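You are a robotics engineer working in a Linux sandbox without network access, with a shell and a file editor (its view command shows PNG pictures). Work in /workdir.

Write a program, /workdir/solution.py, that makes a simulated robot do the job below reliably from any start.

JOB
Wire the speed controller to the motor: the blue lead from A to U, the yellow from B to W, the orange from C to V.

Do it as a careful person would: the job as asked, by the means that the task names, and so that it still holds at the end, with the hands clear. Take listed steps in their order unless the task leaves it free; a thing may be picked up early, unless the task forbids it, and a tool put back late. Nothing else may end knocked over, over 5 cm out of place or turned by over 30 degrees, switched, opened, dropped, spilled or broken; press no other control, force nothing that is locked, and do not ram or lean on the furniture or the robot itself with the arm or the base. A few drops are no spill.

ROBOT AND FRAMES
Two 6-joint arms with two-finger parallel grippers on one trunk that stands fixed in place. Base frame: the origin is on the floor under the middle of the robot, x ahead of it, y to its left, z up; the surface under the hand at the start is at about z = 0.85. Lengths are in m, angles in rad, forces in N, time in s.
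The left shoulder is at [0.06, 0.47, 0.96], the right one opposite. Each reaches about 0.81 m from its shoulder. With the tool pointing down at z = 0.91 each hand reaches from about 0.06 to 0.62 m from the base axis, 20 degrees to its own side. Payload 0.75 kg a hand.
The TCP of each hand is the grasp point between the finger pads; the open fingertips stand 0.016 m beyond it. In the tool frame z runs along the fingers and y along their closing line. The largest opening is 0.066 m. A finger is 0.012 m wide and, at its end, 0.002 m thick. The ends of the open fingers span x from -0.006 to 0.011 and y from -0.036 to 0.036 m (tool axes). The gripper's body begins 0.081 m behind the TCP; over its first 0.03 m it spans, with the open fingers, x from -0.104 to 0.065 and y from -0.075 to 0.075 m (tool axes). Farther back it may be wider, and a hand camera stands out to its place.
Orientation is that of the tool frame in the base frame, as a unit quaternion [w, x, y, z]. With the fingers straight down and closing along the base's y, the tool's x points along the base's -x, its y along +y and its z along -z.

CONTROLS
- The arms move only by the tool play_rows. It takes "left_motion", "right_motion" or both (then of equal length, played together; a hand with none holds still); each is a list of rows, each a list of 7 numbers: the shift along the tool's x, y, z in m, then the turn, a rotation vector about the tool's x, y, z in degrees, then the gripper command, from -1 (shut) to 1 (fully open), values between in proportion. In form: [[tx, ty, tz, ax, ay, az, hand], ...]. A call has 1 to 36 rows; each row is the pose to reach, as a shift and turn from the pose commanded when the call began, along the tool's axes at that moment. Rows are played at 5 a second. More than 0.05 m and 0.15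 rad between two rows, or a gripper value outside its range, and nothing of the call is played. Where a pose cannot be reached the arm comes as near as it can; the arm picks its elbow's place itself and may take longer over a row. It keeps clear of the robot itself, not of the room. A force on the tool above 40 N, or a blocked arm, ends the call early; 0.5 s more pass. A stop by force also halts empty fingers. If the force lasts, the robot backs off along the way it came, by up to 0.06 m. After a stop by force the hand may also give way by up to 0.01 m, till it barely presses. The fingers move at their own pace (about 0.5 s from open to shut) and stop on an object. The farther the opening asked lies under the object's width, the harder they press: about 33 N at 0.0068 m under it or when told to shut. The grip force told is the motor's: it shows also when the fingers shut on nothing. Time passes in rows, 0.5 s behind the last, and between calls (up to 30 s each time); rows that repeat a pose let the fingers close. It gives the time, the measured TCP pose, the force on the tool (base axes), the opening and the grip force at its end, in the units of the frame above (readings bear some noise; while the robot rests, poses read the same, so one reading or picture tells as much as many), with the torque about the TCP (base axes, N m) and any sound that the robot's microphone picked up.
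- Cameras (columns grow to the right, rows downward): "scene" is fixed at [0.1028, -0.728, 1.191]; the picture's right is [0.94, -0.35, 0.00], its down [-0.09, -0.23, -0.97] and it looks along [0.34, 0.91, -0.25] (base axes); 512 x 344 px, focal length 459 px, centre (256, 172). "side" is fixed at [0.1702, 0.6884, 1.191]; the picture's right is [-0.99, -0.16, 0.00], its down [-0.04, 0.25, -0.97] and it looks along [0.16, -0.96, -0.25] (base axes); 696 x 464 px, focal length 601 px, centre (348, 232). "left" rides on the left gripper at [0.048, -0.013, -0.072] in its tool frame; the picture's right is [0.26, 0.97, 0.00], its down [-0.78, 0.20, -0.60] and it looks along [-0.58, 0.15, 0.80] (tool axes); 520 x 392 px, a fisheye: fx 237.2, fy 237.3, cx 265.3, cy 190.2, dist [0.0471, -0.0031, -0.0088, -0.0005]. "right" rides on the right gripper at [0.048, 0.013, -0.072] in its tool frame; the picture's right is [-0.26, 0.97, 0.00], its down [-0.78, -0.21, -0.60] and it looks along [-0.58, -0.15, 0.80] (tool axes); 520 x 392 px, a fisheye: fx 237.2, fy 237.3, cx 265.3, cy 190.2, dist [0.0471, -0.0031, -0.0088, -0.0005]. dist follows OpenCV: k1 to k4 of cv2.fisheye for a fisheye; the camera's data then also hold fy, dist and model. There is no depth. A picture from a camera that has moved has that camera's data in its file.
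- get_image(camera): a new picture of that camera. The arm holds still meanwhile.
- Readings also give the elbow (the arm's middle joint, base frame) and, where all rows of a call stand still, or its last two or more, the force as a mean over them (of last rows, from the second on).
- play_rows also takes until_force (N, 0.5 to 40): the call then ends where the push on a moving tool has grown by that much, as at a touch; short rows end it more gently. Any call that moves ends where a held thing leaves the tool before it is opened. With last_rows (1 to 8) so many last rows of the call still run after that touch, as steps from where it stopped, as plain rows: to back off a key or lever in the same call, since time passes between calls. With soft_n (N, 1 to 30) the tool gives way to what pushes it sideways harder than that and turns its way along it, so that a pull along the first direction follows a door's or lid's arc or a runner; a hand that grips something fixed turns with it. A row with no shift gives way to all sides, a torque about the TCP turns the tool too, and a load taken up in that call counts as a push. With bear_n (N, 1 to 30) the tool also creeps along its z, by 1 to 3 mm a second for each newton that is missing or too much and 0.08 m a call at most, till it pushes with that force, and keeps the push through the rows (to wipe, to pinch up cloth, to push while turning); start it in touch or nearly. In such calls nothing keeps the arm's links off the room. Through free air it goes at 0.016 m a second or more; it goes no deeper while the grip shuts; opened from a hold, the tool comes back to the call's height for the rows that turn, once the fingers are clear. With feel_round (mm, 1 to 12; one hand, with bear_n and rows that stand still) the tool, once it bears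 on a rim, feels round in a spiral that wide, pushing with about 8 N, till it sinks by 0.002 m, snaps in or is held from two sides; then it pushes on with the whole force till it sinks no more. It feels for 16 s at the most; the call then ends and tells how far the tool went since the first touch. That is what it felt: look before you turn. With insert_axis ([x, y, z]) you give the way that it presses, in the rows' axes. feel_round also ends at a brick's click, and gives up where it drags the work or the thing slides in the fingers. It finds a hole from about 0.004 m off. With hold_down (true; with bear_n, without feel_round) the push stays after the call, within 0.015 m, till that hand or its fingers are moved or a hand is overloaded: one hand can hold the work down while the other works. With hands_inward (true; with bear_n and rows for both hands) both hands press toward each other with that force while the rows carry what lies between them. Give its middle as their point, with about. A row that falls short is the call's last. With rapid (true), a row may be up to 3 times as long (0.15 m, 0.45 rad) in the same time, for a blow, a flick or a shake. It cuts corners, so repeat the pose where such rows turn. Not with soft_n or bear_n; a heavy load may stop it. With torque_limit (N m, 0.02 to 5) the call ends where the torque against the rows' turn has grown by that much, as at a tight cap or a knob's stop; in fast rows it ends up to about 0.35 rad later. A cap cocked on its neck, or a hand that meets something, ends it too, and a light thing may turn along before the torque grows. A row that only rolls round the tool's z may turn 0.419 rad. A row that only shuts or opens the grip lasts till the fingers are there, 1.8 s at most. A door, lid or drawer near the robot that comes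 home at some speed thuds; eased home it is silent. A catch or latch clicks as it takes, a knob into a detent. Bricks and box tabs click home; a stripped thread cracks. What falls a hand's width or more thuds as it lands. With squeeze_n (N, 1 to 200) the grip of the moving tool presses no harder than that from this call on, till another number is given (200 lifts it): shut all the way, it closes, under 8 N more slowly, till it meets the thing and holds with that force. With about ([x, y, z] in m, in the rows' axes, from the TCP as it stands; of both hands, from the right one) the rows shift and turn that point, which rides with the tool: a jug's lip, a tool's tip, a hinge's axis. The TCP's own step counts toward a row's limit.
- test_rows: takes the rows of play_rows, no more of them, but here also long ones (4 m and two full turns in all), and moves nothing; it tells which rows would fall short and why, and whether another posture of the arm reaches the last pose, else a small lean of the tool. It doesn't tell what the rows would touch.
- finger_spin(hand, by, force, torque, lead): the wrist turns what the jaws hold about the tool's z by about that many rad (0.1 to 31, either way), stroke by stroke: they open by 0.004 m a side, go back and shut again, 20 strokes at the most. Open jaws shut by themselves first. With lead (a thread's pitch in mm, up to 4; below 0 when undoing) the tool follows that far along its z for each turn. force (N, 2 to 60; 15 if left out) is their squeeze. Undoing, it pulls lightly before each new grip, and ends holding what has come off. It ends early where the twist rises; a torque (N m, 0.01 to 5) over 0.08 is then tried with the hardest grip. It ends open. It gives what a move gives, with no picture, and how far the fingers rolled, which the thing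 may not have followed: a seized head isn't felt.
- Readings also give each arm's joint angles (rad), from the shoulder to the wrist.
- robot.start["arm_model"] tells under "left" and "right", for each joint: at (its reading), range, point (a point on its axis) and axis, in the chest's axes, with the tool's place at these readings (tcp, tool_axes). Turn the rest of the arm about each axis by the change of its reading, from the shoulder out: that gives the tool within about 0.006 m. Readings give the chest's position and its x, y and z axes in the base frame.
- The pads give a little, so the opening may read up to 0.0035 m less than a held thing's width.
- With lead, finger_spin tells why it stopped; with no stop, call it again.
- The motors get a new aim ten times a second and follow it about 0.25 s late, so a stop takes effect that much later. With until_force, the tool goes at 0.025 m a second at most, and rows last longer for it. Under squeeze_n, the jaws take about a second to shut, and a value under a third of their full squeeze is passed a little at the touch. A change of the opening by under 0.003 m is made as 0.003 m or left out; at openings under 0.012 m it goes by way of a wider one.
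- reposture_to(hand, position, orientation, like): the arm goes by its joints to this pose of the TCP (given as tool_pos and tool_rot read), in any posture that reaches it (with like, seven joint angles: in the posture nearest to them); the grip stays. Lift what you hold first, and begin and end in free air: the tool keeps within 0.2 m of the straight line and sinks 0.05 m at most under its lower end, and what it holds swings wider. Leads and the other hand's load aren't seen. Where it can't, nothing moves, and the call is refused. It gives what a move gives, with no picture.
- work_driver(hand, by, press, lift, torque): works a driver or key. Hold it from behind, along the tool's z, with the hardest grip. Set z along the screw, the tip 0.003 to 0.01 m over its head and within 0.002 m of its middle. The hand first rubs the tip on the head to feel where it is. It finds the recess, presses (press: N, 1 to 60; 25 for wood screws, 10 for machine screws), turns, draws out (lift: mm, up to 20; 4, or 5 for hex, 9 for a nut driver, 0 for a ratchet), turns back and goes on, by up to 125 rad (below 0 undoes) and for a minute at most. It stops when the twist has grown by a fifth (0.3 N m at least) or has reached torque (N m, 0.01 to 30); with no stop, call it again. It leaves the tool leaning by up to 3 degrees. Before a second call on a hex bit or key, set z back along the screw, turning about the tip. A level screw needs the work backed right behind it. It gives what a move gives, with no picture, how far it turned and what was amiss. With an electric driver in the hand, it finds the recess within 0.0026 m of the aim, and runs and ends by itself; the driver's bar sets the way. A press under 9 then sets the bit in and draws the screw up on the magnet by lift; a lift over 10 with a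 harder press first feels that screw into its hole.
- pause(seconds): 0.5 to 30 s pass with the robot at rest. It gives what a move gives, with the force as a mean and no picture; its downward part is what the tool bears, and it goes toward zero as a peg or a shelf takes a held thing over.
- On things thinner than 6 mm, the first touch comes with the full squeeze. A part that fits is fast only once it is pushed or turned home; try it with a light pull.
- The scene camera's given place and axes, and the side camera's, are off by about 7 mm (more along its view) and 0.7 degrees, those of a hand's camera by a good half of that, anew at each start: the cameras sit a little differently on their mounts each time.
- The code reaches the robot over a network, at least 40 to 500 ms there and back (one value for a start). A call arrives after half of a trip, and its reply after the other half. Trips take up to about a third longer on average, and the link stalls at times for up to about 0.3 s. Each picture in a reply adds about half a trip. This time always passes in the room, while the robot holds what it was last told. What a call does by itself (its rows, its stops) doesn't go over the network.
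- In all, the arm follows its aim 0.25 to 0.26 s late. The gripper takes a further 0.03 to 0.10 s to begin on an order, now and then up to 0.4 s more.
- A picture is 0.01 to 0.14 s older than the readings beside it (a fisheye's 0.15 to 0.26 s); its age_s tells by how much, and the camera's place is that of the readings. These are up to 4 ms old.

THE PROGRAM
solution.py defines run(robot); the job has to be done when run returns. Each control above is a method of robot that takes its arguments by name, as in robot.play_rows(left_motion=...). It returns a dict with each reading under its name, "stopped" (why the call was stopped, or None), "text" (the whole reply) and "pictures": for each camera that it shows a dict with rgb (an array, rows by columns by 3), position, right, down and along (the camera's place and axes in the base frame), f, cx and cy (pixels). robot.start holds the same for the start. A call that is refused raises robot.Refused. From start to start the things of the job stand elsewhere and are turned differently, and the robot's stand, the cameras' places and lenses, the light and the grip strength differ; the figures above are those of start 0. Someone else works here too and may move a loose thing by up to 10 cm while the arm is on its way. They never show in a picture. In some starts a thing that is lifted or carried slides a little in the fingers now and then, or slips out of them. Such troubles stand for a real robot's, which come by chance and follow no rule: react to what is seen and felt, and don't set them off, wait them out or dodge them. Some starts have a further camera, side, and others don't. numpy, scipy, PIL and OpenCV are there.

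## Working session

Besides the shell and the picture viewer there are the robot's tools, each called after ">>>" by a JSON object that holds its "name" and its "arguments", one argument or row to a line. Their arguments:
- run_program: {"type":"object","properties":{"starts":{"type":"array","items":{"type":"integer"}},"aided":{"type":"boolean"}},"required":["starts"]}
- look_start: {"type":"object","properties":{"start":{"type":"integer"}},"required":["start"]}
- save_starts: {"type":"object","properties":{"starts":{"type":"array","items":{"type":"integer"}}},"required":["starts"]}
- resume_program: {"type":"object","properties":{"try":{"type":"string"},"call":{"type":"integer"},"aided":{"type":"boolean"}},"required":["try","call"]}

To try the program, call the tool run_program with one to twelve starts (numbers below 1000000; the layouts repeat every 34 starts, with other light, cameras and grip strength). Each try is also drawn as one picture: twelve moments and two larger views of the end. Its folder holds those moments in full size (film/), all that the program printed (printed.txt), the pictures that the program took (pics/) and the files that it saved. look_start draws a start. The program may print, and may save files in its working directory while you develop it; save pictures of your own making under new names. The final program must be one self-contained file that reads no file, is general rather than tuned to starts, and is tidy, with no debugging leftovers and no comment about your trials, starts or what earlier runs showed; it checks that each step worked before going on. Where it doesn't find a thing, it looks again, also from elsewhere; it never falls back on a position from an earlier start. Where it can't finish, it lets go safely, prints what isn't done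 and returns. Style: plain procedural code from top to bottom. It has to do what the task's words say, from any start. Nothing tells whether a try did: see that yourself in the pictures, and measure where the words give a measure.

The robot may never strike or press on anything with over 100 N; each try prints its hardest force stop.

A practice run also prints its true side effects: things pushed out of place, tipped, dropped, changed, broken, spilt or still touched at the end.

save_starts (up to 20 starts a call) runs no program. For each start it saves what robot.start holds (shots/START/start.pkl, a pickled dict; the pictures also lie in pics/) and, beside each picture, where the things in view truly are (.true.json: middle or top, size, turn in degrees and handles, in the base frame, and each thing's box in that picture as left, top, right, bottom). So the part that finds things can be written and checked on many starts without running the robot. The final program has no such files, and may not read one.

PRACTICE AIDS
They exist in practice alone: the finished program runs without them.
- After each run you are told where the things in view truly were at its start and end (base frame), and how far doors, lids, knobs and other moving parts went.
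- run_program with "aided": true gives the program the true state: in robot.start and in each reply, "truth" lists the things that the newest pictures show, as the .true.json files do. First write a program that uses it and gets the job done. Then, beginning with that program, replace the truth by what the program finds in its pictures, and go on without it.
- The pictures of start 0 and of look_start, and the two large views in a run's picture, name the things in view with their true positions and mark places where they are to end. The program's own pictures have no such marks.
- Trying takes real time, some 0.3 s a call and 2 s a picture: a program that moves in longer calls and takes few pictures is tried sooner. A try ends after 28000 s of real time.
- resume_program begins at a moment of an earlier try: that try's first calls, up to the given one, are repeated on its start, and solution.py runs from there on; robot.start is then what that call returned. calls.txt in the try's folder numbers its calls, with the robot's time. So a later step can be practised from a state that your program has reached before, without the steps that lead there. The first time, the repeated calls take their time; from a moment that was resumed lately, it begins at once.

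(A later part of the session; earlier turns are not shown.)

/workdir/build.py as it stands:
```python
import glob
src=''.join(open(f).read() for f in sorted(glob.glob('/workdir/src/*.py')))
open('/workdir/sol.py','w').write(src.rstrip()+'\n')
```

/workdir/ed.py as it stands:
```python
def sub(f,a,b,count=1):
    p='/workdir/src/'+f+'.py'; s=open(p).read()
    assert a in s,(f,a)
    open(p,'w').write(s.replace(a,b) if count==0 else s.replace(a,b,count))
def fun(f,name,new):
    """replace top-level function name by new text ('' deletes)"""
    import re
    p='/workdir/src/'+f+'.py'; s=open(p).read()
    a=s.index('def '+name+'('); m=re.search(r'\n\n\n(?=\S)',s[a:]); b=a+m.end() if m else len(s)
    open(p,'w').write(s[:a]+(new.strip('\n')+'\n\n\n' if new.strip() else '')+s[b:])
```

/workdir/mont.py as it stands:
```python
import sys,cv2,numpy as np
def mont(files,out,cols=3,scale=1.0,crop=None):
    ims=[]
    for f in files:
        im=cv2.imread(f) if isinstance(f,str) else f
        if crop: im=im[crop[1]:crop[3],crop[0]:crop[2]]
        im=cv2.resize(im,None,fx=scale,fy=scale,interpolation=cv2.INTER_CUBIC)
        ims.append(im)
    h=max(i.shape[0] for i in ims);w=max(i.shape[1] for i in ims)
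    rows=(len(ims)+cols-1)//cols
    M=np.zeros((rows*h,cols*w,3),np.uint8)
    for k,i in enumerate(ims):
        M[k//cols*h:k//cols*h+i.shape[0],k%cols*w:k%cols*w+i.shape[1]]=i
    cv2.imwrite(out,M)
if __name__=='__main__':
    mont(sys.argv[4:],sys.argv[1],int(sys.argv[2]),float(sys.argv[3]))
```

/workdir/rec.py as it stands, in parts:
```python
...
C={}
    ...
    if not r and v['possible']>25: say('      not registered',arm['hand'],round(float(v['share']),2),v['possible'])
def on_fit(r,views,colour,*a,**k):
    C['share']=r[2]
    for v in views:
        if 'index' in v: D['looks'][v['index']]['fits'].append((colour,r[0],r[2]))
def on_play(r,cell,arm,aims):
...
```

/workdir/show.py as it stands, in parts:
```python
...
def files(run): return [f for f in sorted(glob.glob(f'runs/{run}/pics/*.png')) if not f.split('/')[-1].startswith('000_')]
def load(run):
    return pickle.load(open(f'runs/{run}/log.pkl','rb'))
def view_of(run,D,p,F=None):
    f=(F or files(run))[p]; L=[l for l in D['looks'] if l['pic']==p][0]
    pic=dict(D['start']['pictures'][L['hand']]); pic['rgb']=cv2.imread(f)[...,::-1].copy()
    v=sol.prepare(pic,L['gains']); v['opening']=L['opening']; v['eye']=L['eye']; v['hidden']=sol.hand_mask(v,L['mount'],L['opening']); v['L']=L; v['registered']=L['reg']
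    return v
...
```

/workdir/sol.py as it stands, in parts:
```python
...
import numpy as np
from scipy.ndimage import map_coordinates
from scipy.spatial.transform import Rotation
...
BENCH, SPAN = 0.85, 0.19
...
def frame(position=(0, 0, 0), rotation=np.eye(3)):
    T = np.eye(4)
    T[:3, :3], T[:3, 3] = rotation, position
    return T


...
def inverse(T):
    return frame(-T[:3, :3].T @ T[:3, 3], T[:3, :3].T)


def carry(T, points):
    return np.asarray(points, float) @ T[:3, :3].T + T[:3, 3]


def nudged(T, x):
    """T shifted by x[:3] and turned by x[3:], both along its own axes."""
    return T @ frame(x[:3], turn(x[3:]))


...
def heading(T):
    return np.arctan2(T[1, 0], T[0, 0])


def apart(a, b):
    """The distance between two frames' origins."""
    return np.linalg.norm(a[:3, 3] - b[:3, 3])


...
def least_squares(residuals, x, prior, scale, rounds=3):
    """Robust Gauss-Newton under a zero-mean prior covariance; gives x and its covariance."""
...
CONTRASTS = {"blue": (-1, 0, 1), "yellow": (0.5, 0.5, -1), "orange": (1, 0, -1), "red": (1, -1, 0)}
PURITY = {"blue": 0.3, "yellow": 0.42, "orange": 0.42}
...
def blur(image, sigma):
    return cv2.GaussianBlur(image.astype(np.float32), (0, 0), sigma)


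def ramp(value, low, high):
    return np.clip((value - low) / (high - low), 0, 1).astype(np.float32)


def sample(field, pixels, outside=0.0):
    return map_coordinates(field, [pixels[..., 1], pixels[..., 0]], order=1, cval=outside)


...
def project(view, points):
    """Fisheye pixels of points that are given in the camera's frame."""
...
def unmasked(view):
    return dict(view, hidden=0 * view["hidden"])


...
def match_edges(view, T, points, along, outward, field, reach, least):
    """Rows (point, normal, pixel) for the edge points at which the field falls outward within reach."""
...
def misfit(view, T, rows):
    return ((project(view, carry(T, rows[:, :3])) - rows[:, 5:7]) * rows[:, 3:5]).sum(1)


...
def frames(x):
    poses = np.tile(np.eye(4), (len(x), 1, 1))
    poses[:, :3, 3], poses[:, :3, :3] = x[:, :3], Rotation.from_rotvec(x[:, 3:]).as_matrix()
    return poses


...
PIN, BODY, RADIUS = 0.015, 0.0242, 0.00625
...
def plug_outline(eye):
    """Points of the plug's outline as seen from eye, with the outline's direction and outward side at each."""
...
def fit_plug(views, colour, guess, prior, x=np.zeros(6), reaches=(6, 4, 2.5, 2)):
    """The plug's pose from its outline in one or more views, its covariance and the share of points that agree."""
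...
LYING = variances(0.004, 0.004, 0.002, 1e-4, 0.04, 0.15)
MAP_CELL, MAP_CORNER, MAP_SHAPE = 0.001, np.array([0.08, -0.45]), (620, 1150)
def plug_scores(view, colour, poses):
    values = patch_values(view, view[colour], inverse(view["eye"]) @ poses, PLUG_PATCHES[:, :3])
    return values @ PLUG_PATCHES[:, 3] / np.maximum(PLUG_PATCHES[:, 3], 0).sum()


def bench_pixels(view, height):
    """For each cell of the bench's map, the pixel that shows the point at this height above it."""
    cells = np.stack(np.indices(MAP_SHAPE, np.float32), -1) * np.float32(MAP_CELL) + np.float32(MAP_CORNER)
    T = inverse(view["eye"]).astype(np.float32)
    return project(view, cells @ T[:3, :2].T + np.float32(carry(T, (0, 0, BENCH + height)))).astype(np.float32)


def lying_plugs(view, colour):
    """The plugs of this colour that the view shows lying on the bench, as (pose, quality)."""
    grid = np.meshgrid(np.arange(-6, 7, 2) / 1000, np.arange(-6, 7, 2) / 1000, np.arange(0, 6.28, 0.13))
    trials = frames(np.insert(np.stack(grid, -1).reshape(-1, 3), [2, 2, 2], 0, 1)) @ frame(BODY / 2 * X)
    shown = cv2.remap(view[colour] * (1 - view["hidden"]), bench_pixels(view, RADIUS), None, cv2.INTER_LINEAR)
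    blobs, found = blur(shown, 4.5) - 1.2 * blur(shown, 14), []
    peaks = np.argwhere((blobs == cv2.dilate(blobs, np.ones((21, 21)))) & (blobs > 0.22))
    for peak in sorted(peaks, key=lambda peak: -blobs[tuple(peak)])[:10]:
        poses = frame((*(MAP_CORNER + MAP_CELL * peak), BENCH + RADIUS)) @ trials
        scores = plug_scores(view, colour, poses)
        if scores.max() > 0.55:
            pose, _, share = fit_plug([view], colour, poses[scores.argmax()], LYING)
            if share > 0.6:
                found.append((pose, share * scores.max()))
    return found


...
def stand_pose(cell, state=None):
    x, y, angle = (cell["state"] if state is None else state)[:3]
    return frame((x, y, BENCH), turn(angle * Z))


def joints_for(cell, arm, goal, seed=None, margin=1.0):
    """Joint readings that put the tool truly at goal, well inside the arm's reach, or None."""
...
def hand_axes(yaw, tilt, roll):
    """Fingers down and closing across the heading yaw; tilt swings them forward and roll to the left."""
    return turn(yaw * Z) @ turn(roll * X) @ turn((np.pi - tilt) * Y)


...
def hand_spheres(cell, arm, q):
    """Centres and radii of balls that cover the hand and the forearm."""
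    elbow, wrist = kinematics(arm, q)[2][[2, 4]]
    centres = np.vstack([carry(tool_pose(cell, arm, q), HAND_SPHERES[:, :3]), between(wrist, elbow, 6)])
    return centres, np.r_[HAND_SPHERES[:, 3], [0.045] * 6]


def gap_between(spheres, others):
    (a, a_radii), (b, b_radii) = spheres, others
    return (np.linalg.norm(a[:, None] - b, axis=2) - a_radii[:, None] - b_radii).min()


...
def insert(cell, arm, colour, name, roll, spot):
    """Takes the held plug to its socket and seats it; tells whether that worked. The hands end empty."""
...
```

View /workdir/v/a.png

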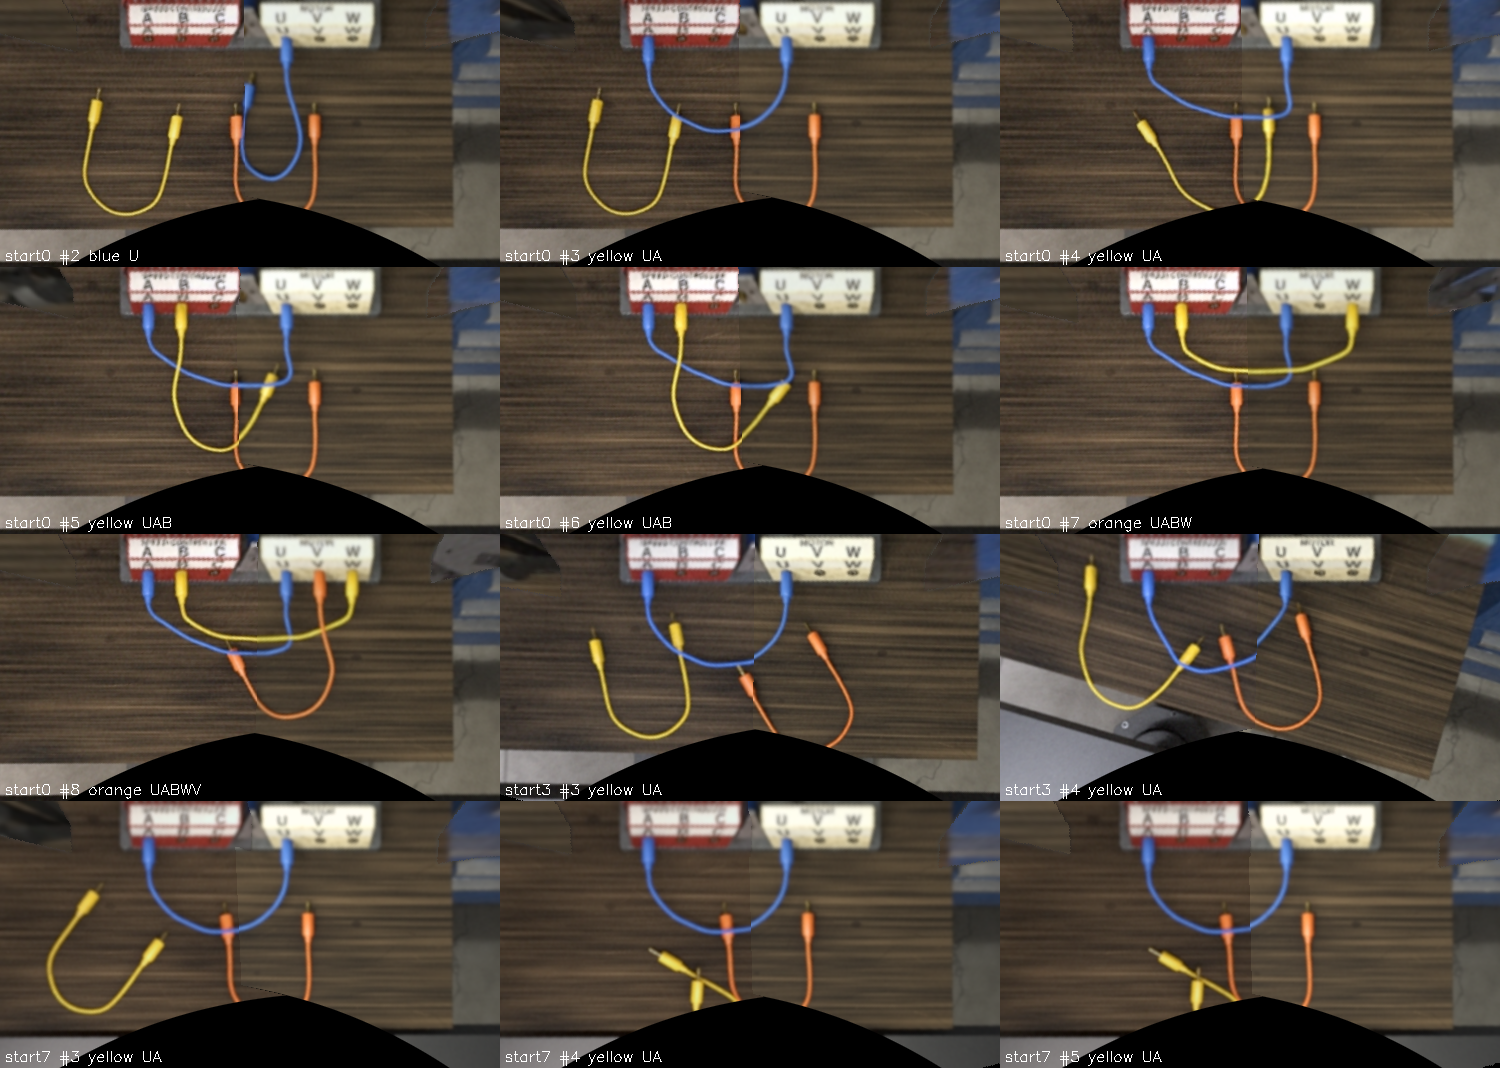

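```bash
cd /workdir && ls runs/016_start0/film; python3 - <<'E'
import show,cv2,glob
from mont import mont
F=show.files('016_start0'); print(len(F))
ims=[cv2.imread(f) for f in F[-9:-1:2]]+[cv2.imread(F[-1])]
g=sorted(glob.glob('runs/016_start0/film/*')); ims+=[cv2.resize(cv2.imread(g[-1]),(520,392))]
mont(ims,'v/a.png',3)
import pickle,numpy as np
D=show.load('016_start0')
for n,k,r in D['calls'][-12:]:
    if 'left_force' in r: print([a for a in k],r['left_tool_pos'],r['left_force'],r['left_grip_width'],r['right_tool_pos'],r['right_force'],r.get('heard'))
E
```

```text
00_0s.png
01_27s.png
02_52s.png
03_78s.png
04_101s.png
05_134s.png
06_180s.png
07_227s.png
08_283s.png
09_351s.png
10_436s.png
11_537s.png
95
['left_motion'] [0.4328, 0.0415, 0.894] [-6.4, -0.7, -2.6] 0.0109 [0.4662, -0.0555, 0.9236] [10.4, 4.7, 28.8] None
['left_motion'] [0.4356, 0.0413, 0.8945] [-11.6, 0.0, -3.6] 0.0109 [0.4663, -0.0556, 0.9235] [9.2, 4.7, 28.1] None
['left_motion'] [0.4395, 0.0414, 0.8941] [-15.4, 0.2, -5.1] 0.0109 [0.4663, -0.0556, 0.9235] [11.1, 4.8, 26.5] snap
['left_motion'] [0.4393, 0.0409, 0.8945] [-7.0, 3.7, 4.2] 0.0109 [0.4663, -0.0557, 0.9235] [10.2, 3.6, 28.1] None
['left_motion'] [0.4416, 0.0422, 0.8942] [-3.8, 2.5, 0.0] 0.0205 [0.4662, -0.0557, 0.9235] [9.3, 3.6, 27.3] None
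['left_motion'] [0.4285, 0.0442, 0.938] [0.3, -1.1, -3.3] 0.0208 [0.4661, -0.0557, 0.9236] [9.3, 4.5, 27.2] None
['right_motion'] [0.4284, 0.0437, 0.939] [0.5, -1.1, -3.1] 0.0208 [0.4655, -0.0554, 0.9239] [-2.2, -1.6, -0.8] None
['right_motion'] [0.4282, 0.0436, 0.9401] [-0.3, -1.7, -3.3] 0.0208 [0.4603, -0.0764, 1.0008] [0.2, 0.7, -2.9] None
['left_motion'] [0.4192, 0.0372, 0.966] [0.1, -5.2, -2.2] 0.0211 [0.4606, -0.0765, 1.0016] [0.4, 0.2, -3.6] None
['left_motion'] [0.3075, 0.3302, 1.0724] [2.9, -2.6, 1.8] 0.0208 [0.4607, -0.0763, 1.003] [1.9, 0.5, -1.7] None
['right_motion'] [0.307, 0.3305, 1.072] [1.8, -2.1, 0.7] 0.0208 [0.3122, -0.3383, 1.0655] [3.8, 2.3, 0.4] None
```

View /workdir/v/a.png

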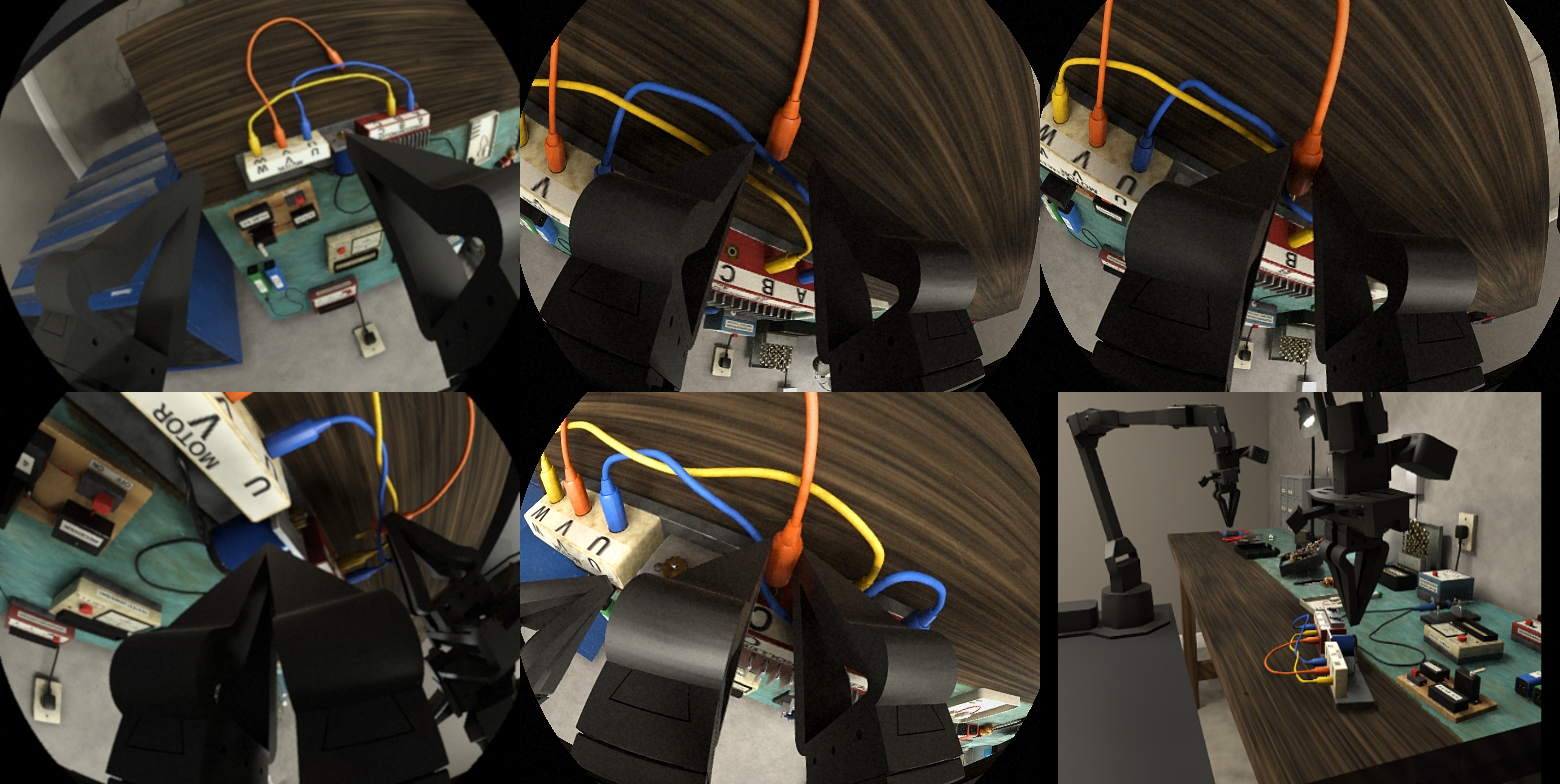

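```bash
cd /workdir && cat > t19.py <<'E'
import sys,numpy as np,sol,show,cv2
from sol import *
from mont import mont
run=sys.argv[1]; D=show.load(run); F=show.files(run); ims=[]
for k in map(int,sys.argv[2:]):
    call,col,idx,cell=D['cells'][k]
    for i in idx:
        v=show.view_of(run,D,D['looks'][i]['pic'],F); S=inverse(v['L']['stand'])
        print(k,col,v['L']['hand'],v['L']['pic'],round(v['L']['share'],2),[('%d,%d,%d %dd'%(*(S@p)[:3,3]*1000,np.degrees(heading(S@p))),round(q,2)) for p,q in lying_plugs(v,col)])
        ims.append(cv2.imread(F[v['L']['pic']]))
mont(ims,'v/a.png',2)
E
python3 t19.py 016_start7 3 5
```

```text
3 yellow right 37 0.96 [('-133,241,5 151d', np.float64(0.56)), ('-88,219,4 -24d', np.float64(0.44))]
3 yellow left 38 0.99 []
5 yellow left 49 1.0 []
5 yellow right 50 0.92 [('-124,109,7 53d', np.float64(0.54))]
```

View /workdir/v/a.png

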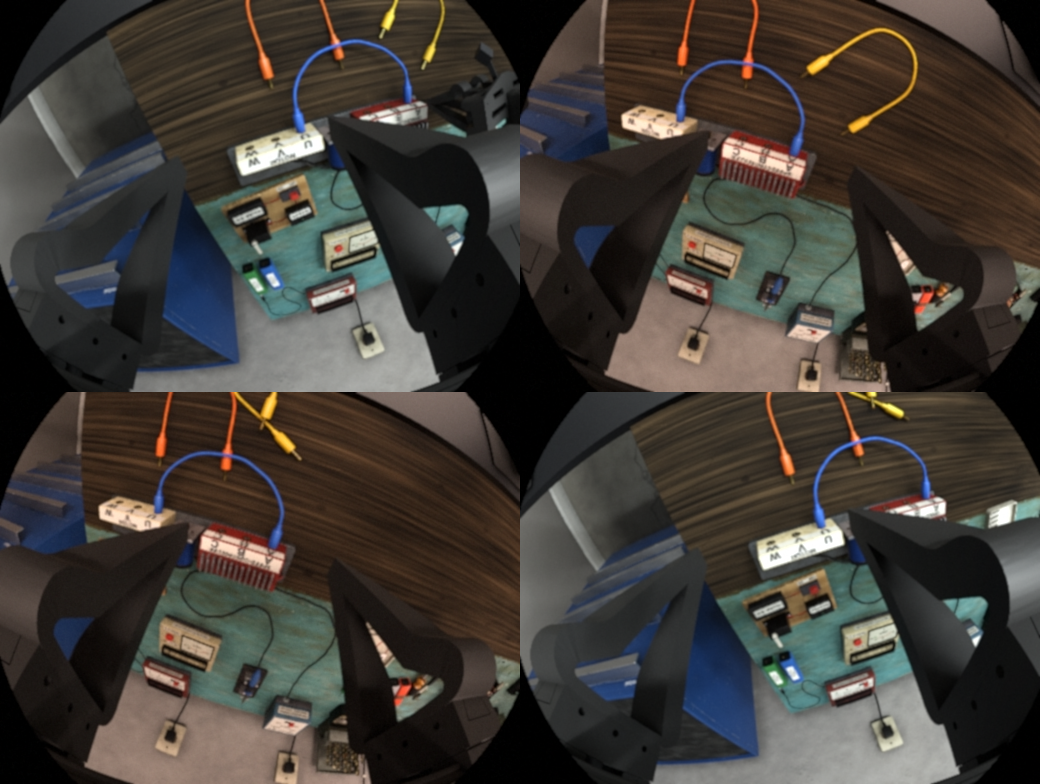

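```bash
cd /workdir && grep camera runs/016_start*/trace.txt; cat > t20.py <<'E'
import sys,numpy as np,sol,show,cv2
from sol import *
run='016_start7'; D=show.load(run); F=show.files(run)
for p,pts in ((38,[(298,65),(337,125),(388,45),(228,72)]),(37,[(388,22),(432,52),(441,20),(265,66)])):
    v=show.view_of(run,D,p,F); hsv=cv2.cvtColor(v['colour'],cv2.COLOR_RGB2HSV)
    for x,y in pts: print(p,x,y,np.round(v['colour'][y,x],2),np.round(hsv[y,x],2),v['yellow'][y,x],v['orange'][y,x])
    shown = cv2.remap(view_:=v['yellow'] * (1 - v["hidden"]), bench_pixels(v, RADIUS), None, cv2.INTER_LINEAR)
    blobs=blur(shown, 4.5) - 1.2 * blur(shown, 14)
    peaks = np.argwhere((blobs == cv2.dilate(blobs, np.ones((21, 21)))) & (blobs > 0.22))
    grid = np.meshgrid(np.arange(-6, 7, 2) / 1000, np.arange(-6, 7, 2) / 1000, np.arange(0, 6.28, 0.13))
    trials = frames(np.insert(np.stack(grid, -1).reshape(-1, 3), [2, 2, 2], 0, 1)) @ frame(BODY / 2 * X)
    for peak in peaks:
        poses = frame((*(MAP_CORNER + MAP_CELL * peak), BENCH + RADIUS)) @ trials
        scores = plug_scores(v, 'yellow', poses); pose, _, share = fit_plug([v], 'yellow', poses[scores.argmax()], LYING)
        print('  ',np.round(MAP_CORNER + MAP_CELL * peak,3),round(blobs[tuple(peak)],2),round(scores.max(),2),round(share,2),round(np.degrees(heading(pose))))
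E
python3 t20.py
```

```text
runs/016_start0/trace.txt:[5 p1 6s] camera left True [101.2 100.  106.8]
runs/016_start0/trace.txt:[10 p3 12s] camera right True [100.4 100.  100.3]
runs/016_start20/trace.txt:[5 p1 6s] camera left True [ 96.6 100.  105.2]
runs/016_start20/trace.txt:[10 p3 13s] camera right True [ 98.6 100.  103.3]
runs/016_start20/trace.txt:    view = prepare(cell["robot"].get_image(camera=arm["hand"])["pictures"][arm["hand"]], arm["gains"])
runs/016_start3/trace.txt:[5 p1 6s] camera left True [ 98.2 100.  105. ]
runs/016_start3/trace.txt:[10 p3 13s] camera right True [ 99.3 100.   95.2]
runs/016_start7/trace.txt:[5 p1 6s] camera left True [ 89.8 100.  107.2]
runs/016_start7/trace.txt:[10 p3 12s] camera right True [103.8 100.   94.6]
38 298 65 [0.9  0.85 0.36] [55.16  0.6   0.9 ] 0.99303716 0.0
38 337 125 [0.9  0.76 0.24] [47.85  0.73  0.9 ] 1.0 0.0
38 388 45 [0.74 0.64 0.24] [48.09  0.67  0.74] 1.0 0.0
38 228 72 [0.89 0.45 0.19] [21.76  0.78  0.89] 0.0 1.0
   [0.205 0.227] 0.31 0.78 0.48 116
   [0.216 0.203] 0.31 0.78 0.52 126
   [0.219 0.265] 0.31 0.78 0.48 47
   [0.247 0.178] 0.31 0.68 0.44 150
   [0.249 0.278] 0.31 0.77 0.46 175
   [0.272 0.276] 0.3 0.77 0.52 156
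   [0.282 0.152] 0.54 0.96 0.56 -29
   [0.298 0.26 ] 0.3 0.69 0.5 139
   [0.339 0.23 ] 0.54 1.0 0.5 -39
37 388 22 [1.04 0.98 0.43] [54.49  0.59  1.04] 0.9014999 0.0
37 432 52 [0.96 0.83 0.31] [47.86  0.67  0.96] 1.0 0.0
37 441 20 [0.69 0.57 0.22] [44.74  0.68  0.69] 1.0 0.0
37 265 66 [1.04 0.63 0.4 ] [22.06  0.62  1.04] 0.0 1.0
   [0.256 0.176] 0.41 0.86 0.46 160
   [0.272 0.277] 0.45 0.92 0.6 151
   [0.283 0.156] 0.52 0.97 0.58 -29
   [0.301 0.261] 0.38 0.73 0.6 -25
   [0.342 0.232] 0.49 0.89 0.52 -38
```

```bash
cd /workdir && cat > t21.py <<'E'
import sys,numpy as np,sol,show,cv2
from sol import *
from mont import mont
run='016_start7'; D=show.load(run); F=show.files(run); call,col,idx,cell=D['cells'][3]
views={D['looks'][i]['hand']:show.view_of(run,D,D['looks'][i]['pic'],F) for i in idx}
x,y=np.meshgrid(np.arange(0.08,-0.3,-0.002),np.arange(0.4,-0.4,-0.002),indexing='ij'); P=carry(stand_pose(cell),np.stack([x,y,0*x+0.006],-1)); ims=[]
for (px,py,pz,yaw,tilt,roll) in [(-0.095,0.115,0.25,0,0,0.17),(-0.115,0.115,0.26,0,0,0.17),(-0.115,0.115,0.26,0.25,0,0.17),(-0.115,0.115,0.26,-0.25,0,0.17),(-0.125,0.11,0.26,-0.25,0,0.1),(-0.125,0.11,0.26,-0.4,0,0.0)]:
    im=np.zeros(x.shape+(3,),np.uint8); sp=[]
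    for c,arm in enumerate(cell['arms']):
        s=arm['side']; T=stand_pose(cell)@frame((px,s*py,pz),hand_axes(s*yaw,tilt,-s*roll)); v=views[arm['hand']]
        q=joints_for(cell,arm,T); sp.append(None if q is None else hand_spheres(cell,arm,q))
        im[...,c+1]=200*(sample(v['hidden'],project(v,carry(inverse(T@arm['mount']),P)),1.0)<0.5)
    im[(np.abs(x-0.011)<0.011)&(np.abs(y)<0.141)&(np.abs(y)>0.03),0]=255; im[np.abs(x+0.2)<0.001,0]=255
    print(None if any(s is None for s in sp) else round(gap_between(*sp),3)); ims.append(im)
mont(ims,'v/a.png',3)
E
python3 t21.py
```

```text
0.1
0.1
0.108
0.096
0.072
0.055
```

View /workdir/v/a.png

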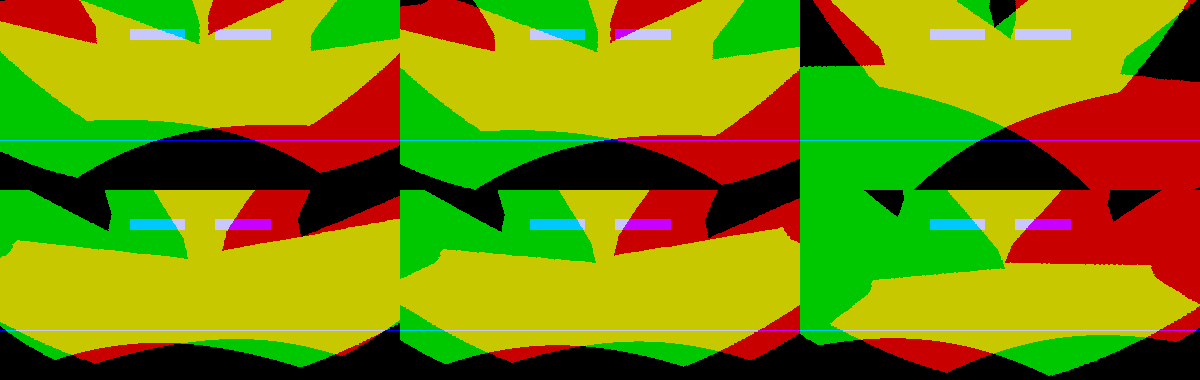

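```bash
cd /workdir && python3 - <<'E'
from ed import *
fun('d_plugs','match_plug','''
def match_plug(view, colour, plug, reach):
    """Rows that tie the plug's outline to the picture; its colour has to show inside them, in light or in shadow."""
    T = inverse(view["eye"]) @ plug
    contrast, brightness = view["colour"] @ np.float32(CONTRASTS[colour]), view["colour"].max(2)
    near = ramp(-np.linalg.norm(T[:3, 3]), -0.2, -0.12)
    field = contrast / (near * (brightness - 0.6) + 1)
    rows = match_edges(unmasked(view), T, *plug_outline(inverse(T)[:3, 3]), field, reach, 0.035)
    inside = rows[:, 5:7] - 2.5 * rows[:, 3:5]
    return rows[sample(contrast, inside) > 0.02 + PURITY[colour] * sample(brightness, inside)]
''')
E
python3 build.py; python3 t20.py | grep '^  '; python3 t19.py 016_start7 3 4 5 6 7; python3 t19.py 016_start20 3 4 5 6 7 8
```

```text
   [0.205 0.227] 0.31 0.78 0.5 110
   [0.216 0.203] 0.31 0.78 0.52 121
   [0.219 0.265] 0.31 0.78 0.5 39
   [0.247 0.178] 0.31 0.68 0.48 152
   [0.249 0.278] 0.31 0.77 0.44 176
   [0.272 0.276] 0.3 0.77 0.52 160
   [0.282 0.152] 0.54 0.96 1.0 -37
   [0.298 0.26 ] 0.3 0.69 0.5 136
   [0.339 0.23 ] 0.54 1.0 1.0 -36
   [0.256 0.176] 0.41 0.86 0.56 159
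   [0.272 0.277] 0.45 0.92 0.4 148
   [0.283 0.156] 0.52 0.97 1.0 -35
   [0.301 0.261] 0.38 0.73 0.5 -23
   [0.342 0.232] 0.49 0.89 1.0 -36
3 yellow right 37 0.96 [('-109,112,6 -35d', np.float64(0.97)), ('-52,189,6 -35d', np.float64(0.89))]
3 yellow left 38 0.99 [('-108,109,8 -36d', np.float64(0.96)), ('-52,186,8 -36d', np.float64(1.0))]
4 yellow left 44 0.98 [('-125,107,8 59d', np.float64(1.0)), ('-181,65,7 177d', np.float64(0.68)), ('-155,64,8 -4d', np.float64(0.75))]
4 yellow right 45 0.92 [('-125,109,5 59d', np.float64(0.93))]
5 yellow left 49 1.0 [('-125,107,8 59d', np.float64(1.0)), ('-181,65,7 177d', np.float64(0.73)), ('-155,64,8 -4d', np.float64(0.77))]
5 yellow right 50 0.92 [('-125,109,5 59d', np.float64(0.89))]
6 yellow left 54 1.0 [('-125,107,8 59d', np.float64(0.99)), ('-181,64,7 -179d', np.float64(0.66)), ('-155,68,5 73d', np.float64(0.51))]
6 yellow right 55 0.87 [('-125,108,6 59d', np.float64(0.9))]
7 orange right 56 0.9 [('-77,32,6 7d', np.float64(0.58)), ('-76,-69,7 1d', np.float64(0.99))]
7 orange left 57 0.99 [('-78,30,7 5d', np.float64(0.62)), ('-76,-70,7 0d', np.float64(1.0))]
3 yellow right 37 0.97 [('-91,226,5 16d', np.float64(0.73)), ('-64,132,6 16d', np.float64(0.57))]
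3 yellow left 38 1.0 [('-92,223,6 18d', np.float64(0.57)), ('-64,130,6 18d', np.float64(0.49))]
4 yellow left 44 0.99 [('-126,-1,8 -7d', np.float64(0.56))]
4 yellow right 45 0.95 [('-121,170,5 34d', np.float64(0.65)), ('-125,0,7 -5d', np.float64(0.49))]
5 yellow right 55 0.84 [('11,105,6 0d', np.float64(0.93))]
5 yellow left 56 0.98 [('11,83,7 0d', np.float64(0.68)), ('-132,-26,6 -51d', np.float64(0.6))]
6 yellow left 68 0.96 [('-49,-104,6 -8d', np.float64(0.93)), ('11,83,7 0d', np.float64(0.76)), ('-23,85,7 170d', np.float64(0.46))]
6 yellow right 69 0.92 [('-49,-102,7 -7d', np.float64(0.79)), ('12,105,7 0d', np.float64(0.84))]
7 orange left 79 0.95 [('-17,-49,6 5d', np.float64(0.89)), ('-67,54,7 18d', np.float64(0.55))]
7 orange right 80 0.88 [('-18,-48,5 7d', np.float64(0.72)), ('-63,57,5 17d', np.float64(0.48)), ('-56,-59,6 3d', np.float64(0.42))]
8 orange left 96 0.9 [('-9,42,6 1d', np.float64(0.53))]
8 orange right 97 0.85 [('16,69,6 13d', np.float64(0.61)), ('-16,-71,6 -15d', np.float64(0.9))]
```

```bash
cd /workdir && python3 - <<'E'
from ed import *
fun('d_plugs','fit_plug','''
def fit_plug(view, colour, guess, prior, start=np.zeros(6)):
    """The plug's pose from its outline, and the share of points that agree. Blur and shade may swell or thin the outline."""
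    x, prior = np.r_[start, 0], block_diag(prior, 0.02 if apart(view["eye"], guess) < 0.12 else 0.1)
    for reach in (6, 4, 2.5, 2):
        rows = match_plug(view, colour, nudged(guess, x[:6]), reach)
        residuals = lambda x: (misfit(view, inverse(view["eye"]) @ nudged(guess, x[:6]), rows) + x[6]) / 0.7
        x, _ = least_squares(residuals, x, prior, reach / 1.4)
    return nudged(guess, x[:6]), (np.abs(residuals(x)) < 1.5).sum() / 48
''')
sub('a_geometry','from scipy.ndimage','from scipy.linalg import block_diag\nfrom scipy.ndimage')
sub('d_plugs','pose, _, share = fit_plug([view], colour,','pose, share = fit_plug(view, colour,')
sub('h_handling','pose, _, share = fit_plug([view], colour,','pose, share = fit_plug(view, colour,',0)
s=open('rec.py').read()
s=s.replace('''def on_fit(r,views,colour,*a,**k):
    C['share']=r[2]
    for v in views:
        if 'index' in v: D['looks'][v['index']]['fits'].append((colour,r[0],r[2]))''','''def on_fit(r,v,colour,*a,**k):
    C['share']=r[1]
    if 'index' in v: D['looks'][v['index']]['fits'].append((colour,r[0],r[1]))''')
open('rec.py','w').write(s)
E
sed -i 's/round(q,2)/round(float(q),2)/' t19.py
python3 build.py;  python3 t19.py 016_start7 3 4 7; python3 t19.py 016_start20 0 3 4 5 6 7 8;  python3 t19.py 016_start0 0 3 4 5 6 7 8
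```

```text
3 yellow right 37 0.96 [('-109,112,6 -35d', 0.97), ('-52,189,6 -35d', 0.89), ('-133,240,5 156d', 0.71), ('-136,129,4 156d', 0.62), ('-86,217,4 -26d', 0.6)]
3 yellow left 38 0.99 [('-109,109,6 -36d', 0.96), ('-51,186,6 -36d', 1.0), ('-165,149,5 147d', 0.41), ('-135,242,5 154d', 0.47), ('-116,235,5 141d', 0.49)]
4 yellow left 44 0.98 [('-126,107,6 60d', 1.0), ('-181,65,6 177d', 0.73), ('-155,63,6 -3d', 0.81)]
4 yellow right 45 0.92 [('-125,109,5 59d', 0.93)]
7 orange right 56 0.9 [('-78,32,6 8d', 0.63), ('-76,-68,6 1d', 0.99), ('-97,29,6 8d', 0.7), ('-161,21,5 -172d', 0.5)]
7 orange left 57 0.99 [('-78,30,6 5d', 0.68), ('-76,-70,6 0d', 1.0), ('-98,27,5 5d', 0.58), ('-159,-71,5 178d', 0.52), ('-134,25,5 6d', 0.5)]
0 blue right 8 1.02 [('-68,-184,6 5d', 0.78), ('311,-150,5 -63d', 0.69), ('-77,-88,6 5d', 0.77), ('90,17,5 22d', 0.64)]
0 blue left 9 1.06 [('-77,-90,6 4d', 0.78), ('-68,-186,6 3d', 0.69), ('52,-13,7 -161d', 0.46)]
3 yellow right 37 0.97 [('-91,225,6 16d', 0.73), ('-64,132,6 16d', 0.59)]
3 yellow left 38 1.0 [('-92,223,6 18d', 0.57), ('-64,130,6 17d', 0.53)]
4 yellow left 44 0.99 [('-127,-2,6 -6d', 0.58)]
4 yellow right 45 0.95 [('-120,170,6 35d', 0.65), ('-125,0,6 -6d', 0.5)]
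5 yellow right 55 0.84 [('11,105,6 0d', 0.93), ('-69,108,5 171d', 0.48), ('-99,114,5 7d', 0.46), ('-121,112,5 18d', 0.43), ('-73,110,4 -6d', 0.44)]
5 yellow left 56 0.98 [('10,83,6 0d', 0.84), ('-132,-26,6 -51d', 0.6)]
6 yellow left 68 0.96 [('-49,-104,6 -8d', 0.93), ('11,83,6 1d', 0.89), ('-23,85,7 171d', 0.47)]
6 yellow right 69 0.92 [('-49,-102,6 -7d', 0.79), ('12,105,6 0d', 0.84), ('-39,103,6 36d', 0.43), ('-108,-61,5 114d', 0.33), ('-83,70,6 -144d', 0.37)]
7 orange left 79 0.95 [('-16,-50,5 6d', 0.87), ('-67,54,6 17d', 0.54), ('-59,-52,5 14d', 0.46)]
7 orange right 80 0.88 [('-18,-49,5 5d', 0.81), ('-63,57,5 17d', 0.49), ('-99,49,6 25d', 0.47)]
8 orange left 96 0.9 [('16,48,6 21d', 0.44), ('-14,-76,4 -12d', 0.69), ('-115,-44,5 163d', 0.5), ('-9,42,6 1d', 0.53), ('-61,-57,5 -11d', 0.54)]
8 orange right 97 0.85 [('16,69,6 13d', 0.61), ('-15,-70,5 -15d', 0.9), ('-11,65,6 3d', 0.59), ('200,-129,7 -93d', 0.4), ('-70,60,4 -173d', 0.58)]
0 blue right 8 1.03 [('-77,-210,6 0d', 0.96), ('-78,-114,6 1d', 0.91)]
0 blue left 9 1.05 [('-77,-212,6 0d', 0.77), ('-79,-115,6 0d', 0.86)]
3 yellow right 37 0.97 [('-61,185,6 -6d', 0.96), ('-87,92,5 -9d', 0.7), ('-148,197,5 175d', 0.61)]
3 yellow left 38 1.0 [('-61,183,6 -11d', 0.99), ('-81,88,5 -10d', 0.82)]
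4 yellow left 44 0.98 [('-83,-24,5 0d', 0.66), ('-87,131,6 34d', 0.89), ('-72,-24,6 0d', 0.61)]
4 yellow right 45 0.97 [('-87,134,5 35d', 0.94), ('-83,-22,5 0d', 0.68), ('-166,84,5 -151d', 0.55), ('-165,85,5 -151d', 0.54), ('-72,-21,6 2d', 0.52)]
5 yellow right 55 0.9 [('11,106,6 0d', 0.99), ('-70,-27,6 -22d', 0.5), ('-62,107,5 -3d', 0.65), ('-55,108,5 173d', 0.62), ('-132,94,5 -154d', 0.65), ('-112,105,5 -169d', 0.63), ('-143,86,5 61d', 0.61), ('-144,16,6 137d', 0.46), ('-159,50,5 -111d', 0.52)]
5 yellow left 56 0.97 [('11,83,6 0d', 1.0), ('-71,-30,6 -23d', 0.62), ('-70,-30,5 -23d', 0.68)]
6 yellow right 63 0.92 [('11,105,6 0d', 0.99), ('-79,-42,6 -37d', 0.71), ('-57,105,5 -3d', 0.62), ('-49,104,5 -178d', 0.5), ('-91,108,5 18d', 0.64), ('-153,65,5 82d', 0.56)]
6 yellow left 64 0.96 [('-81,-44,6 -39d', 0.78), ('11,83,7 0d', 1.0)]
7 orange left 74 0.94 [('-85,17,6 1d', 0.83), ('-79,-78,6 0d', 0.98)]
7 orange right 75 0.89 [('-79,-76,6 0d', 0.98), ('-85,20,5 1d', 0.87)]
8 orange left 85 0.82 [('-81,23,6 28d', 0.69), ('11,-104,6 1d', 1.0), ('-78,-103,6 176d', 0.43), ('-114,-108,5 -179d', 0.48)]
8 orange right 86 0.86 [('10,-82,6 1d', 1.0), ('-85,24,5 28d', 0.83), ('-51,-85,6 16d', 0.65), ('-59,-86,5 -173d', 0.64)]
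```

```bash
cd /workdir && cat > t22.py <<'E'
import sys,numpy as np,sol,show,cv2
from sol import *
from mont import mont
ims=[]
for run,k in (('016_start20',3),('016_start20',4),('016_start20',7),('016_start7',7),('016_start0',5),('016_start0',0)):
    D=show.load(run); F=show.files(run); call,col,idx,cell=D['cells'][k]
    for i in idx:
        v=show.view_of(run,D,D['looks'][i]['pic'],F)
        for p,q in sorted(lying_plugs(v,col),key=lambda a:-a[1])[:2]:
            T=inverse(v['eye'])@p; rows=match_plug(v,col,p,2); u=project(v,carry(T,-0.012*X)).astype(int); s=4
            x0,y0=u-22; im=np.zeros((44,44,3),np.float32); c=cv2.copyMakeBorder(v['colour'],50,50,50,50,0)[y0+50:y0+94,x0+50:x0+94]
            im=cv2.resize(np.clip(c[...,::-1]*255,0,255).astype(np.uint8),None,fx=s,fy=s,interpolation=cv2.INTER_NEAREST)
            for r in rows: cv2.circle(im,tuple(((r[5:7]-(x0,y0)+.5)*s).astype(int)),1,(255,0,255),-1)
            cv2.putText(im,f'{q:.2f} n{len(rows)} {np.median(misfit(v,T,rows)):.1f}',(2,12),0,0.45,(255,255,255),1); ims.append(im)
mont(ims,'v/a.png',8)
E
python3 t22.py
```

```text
(no output)
```

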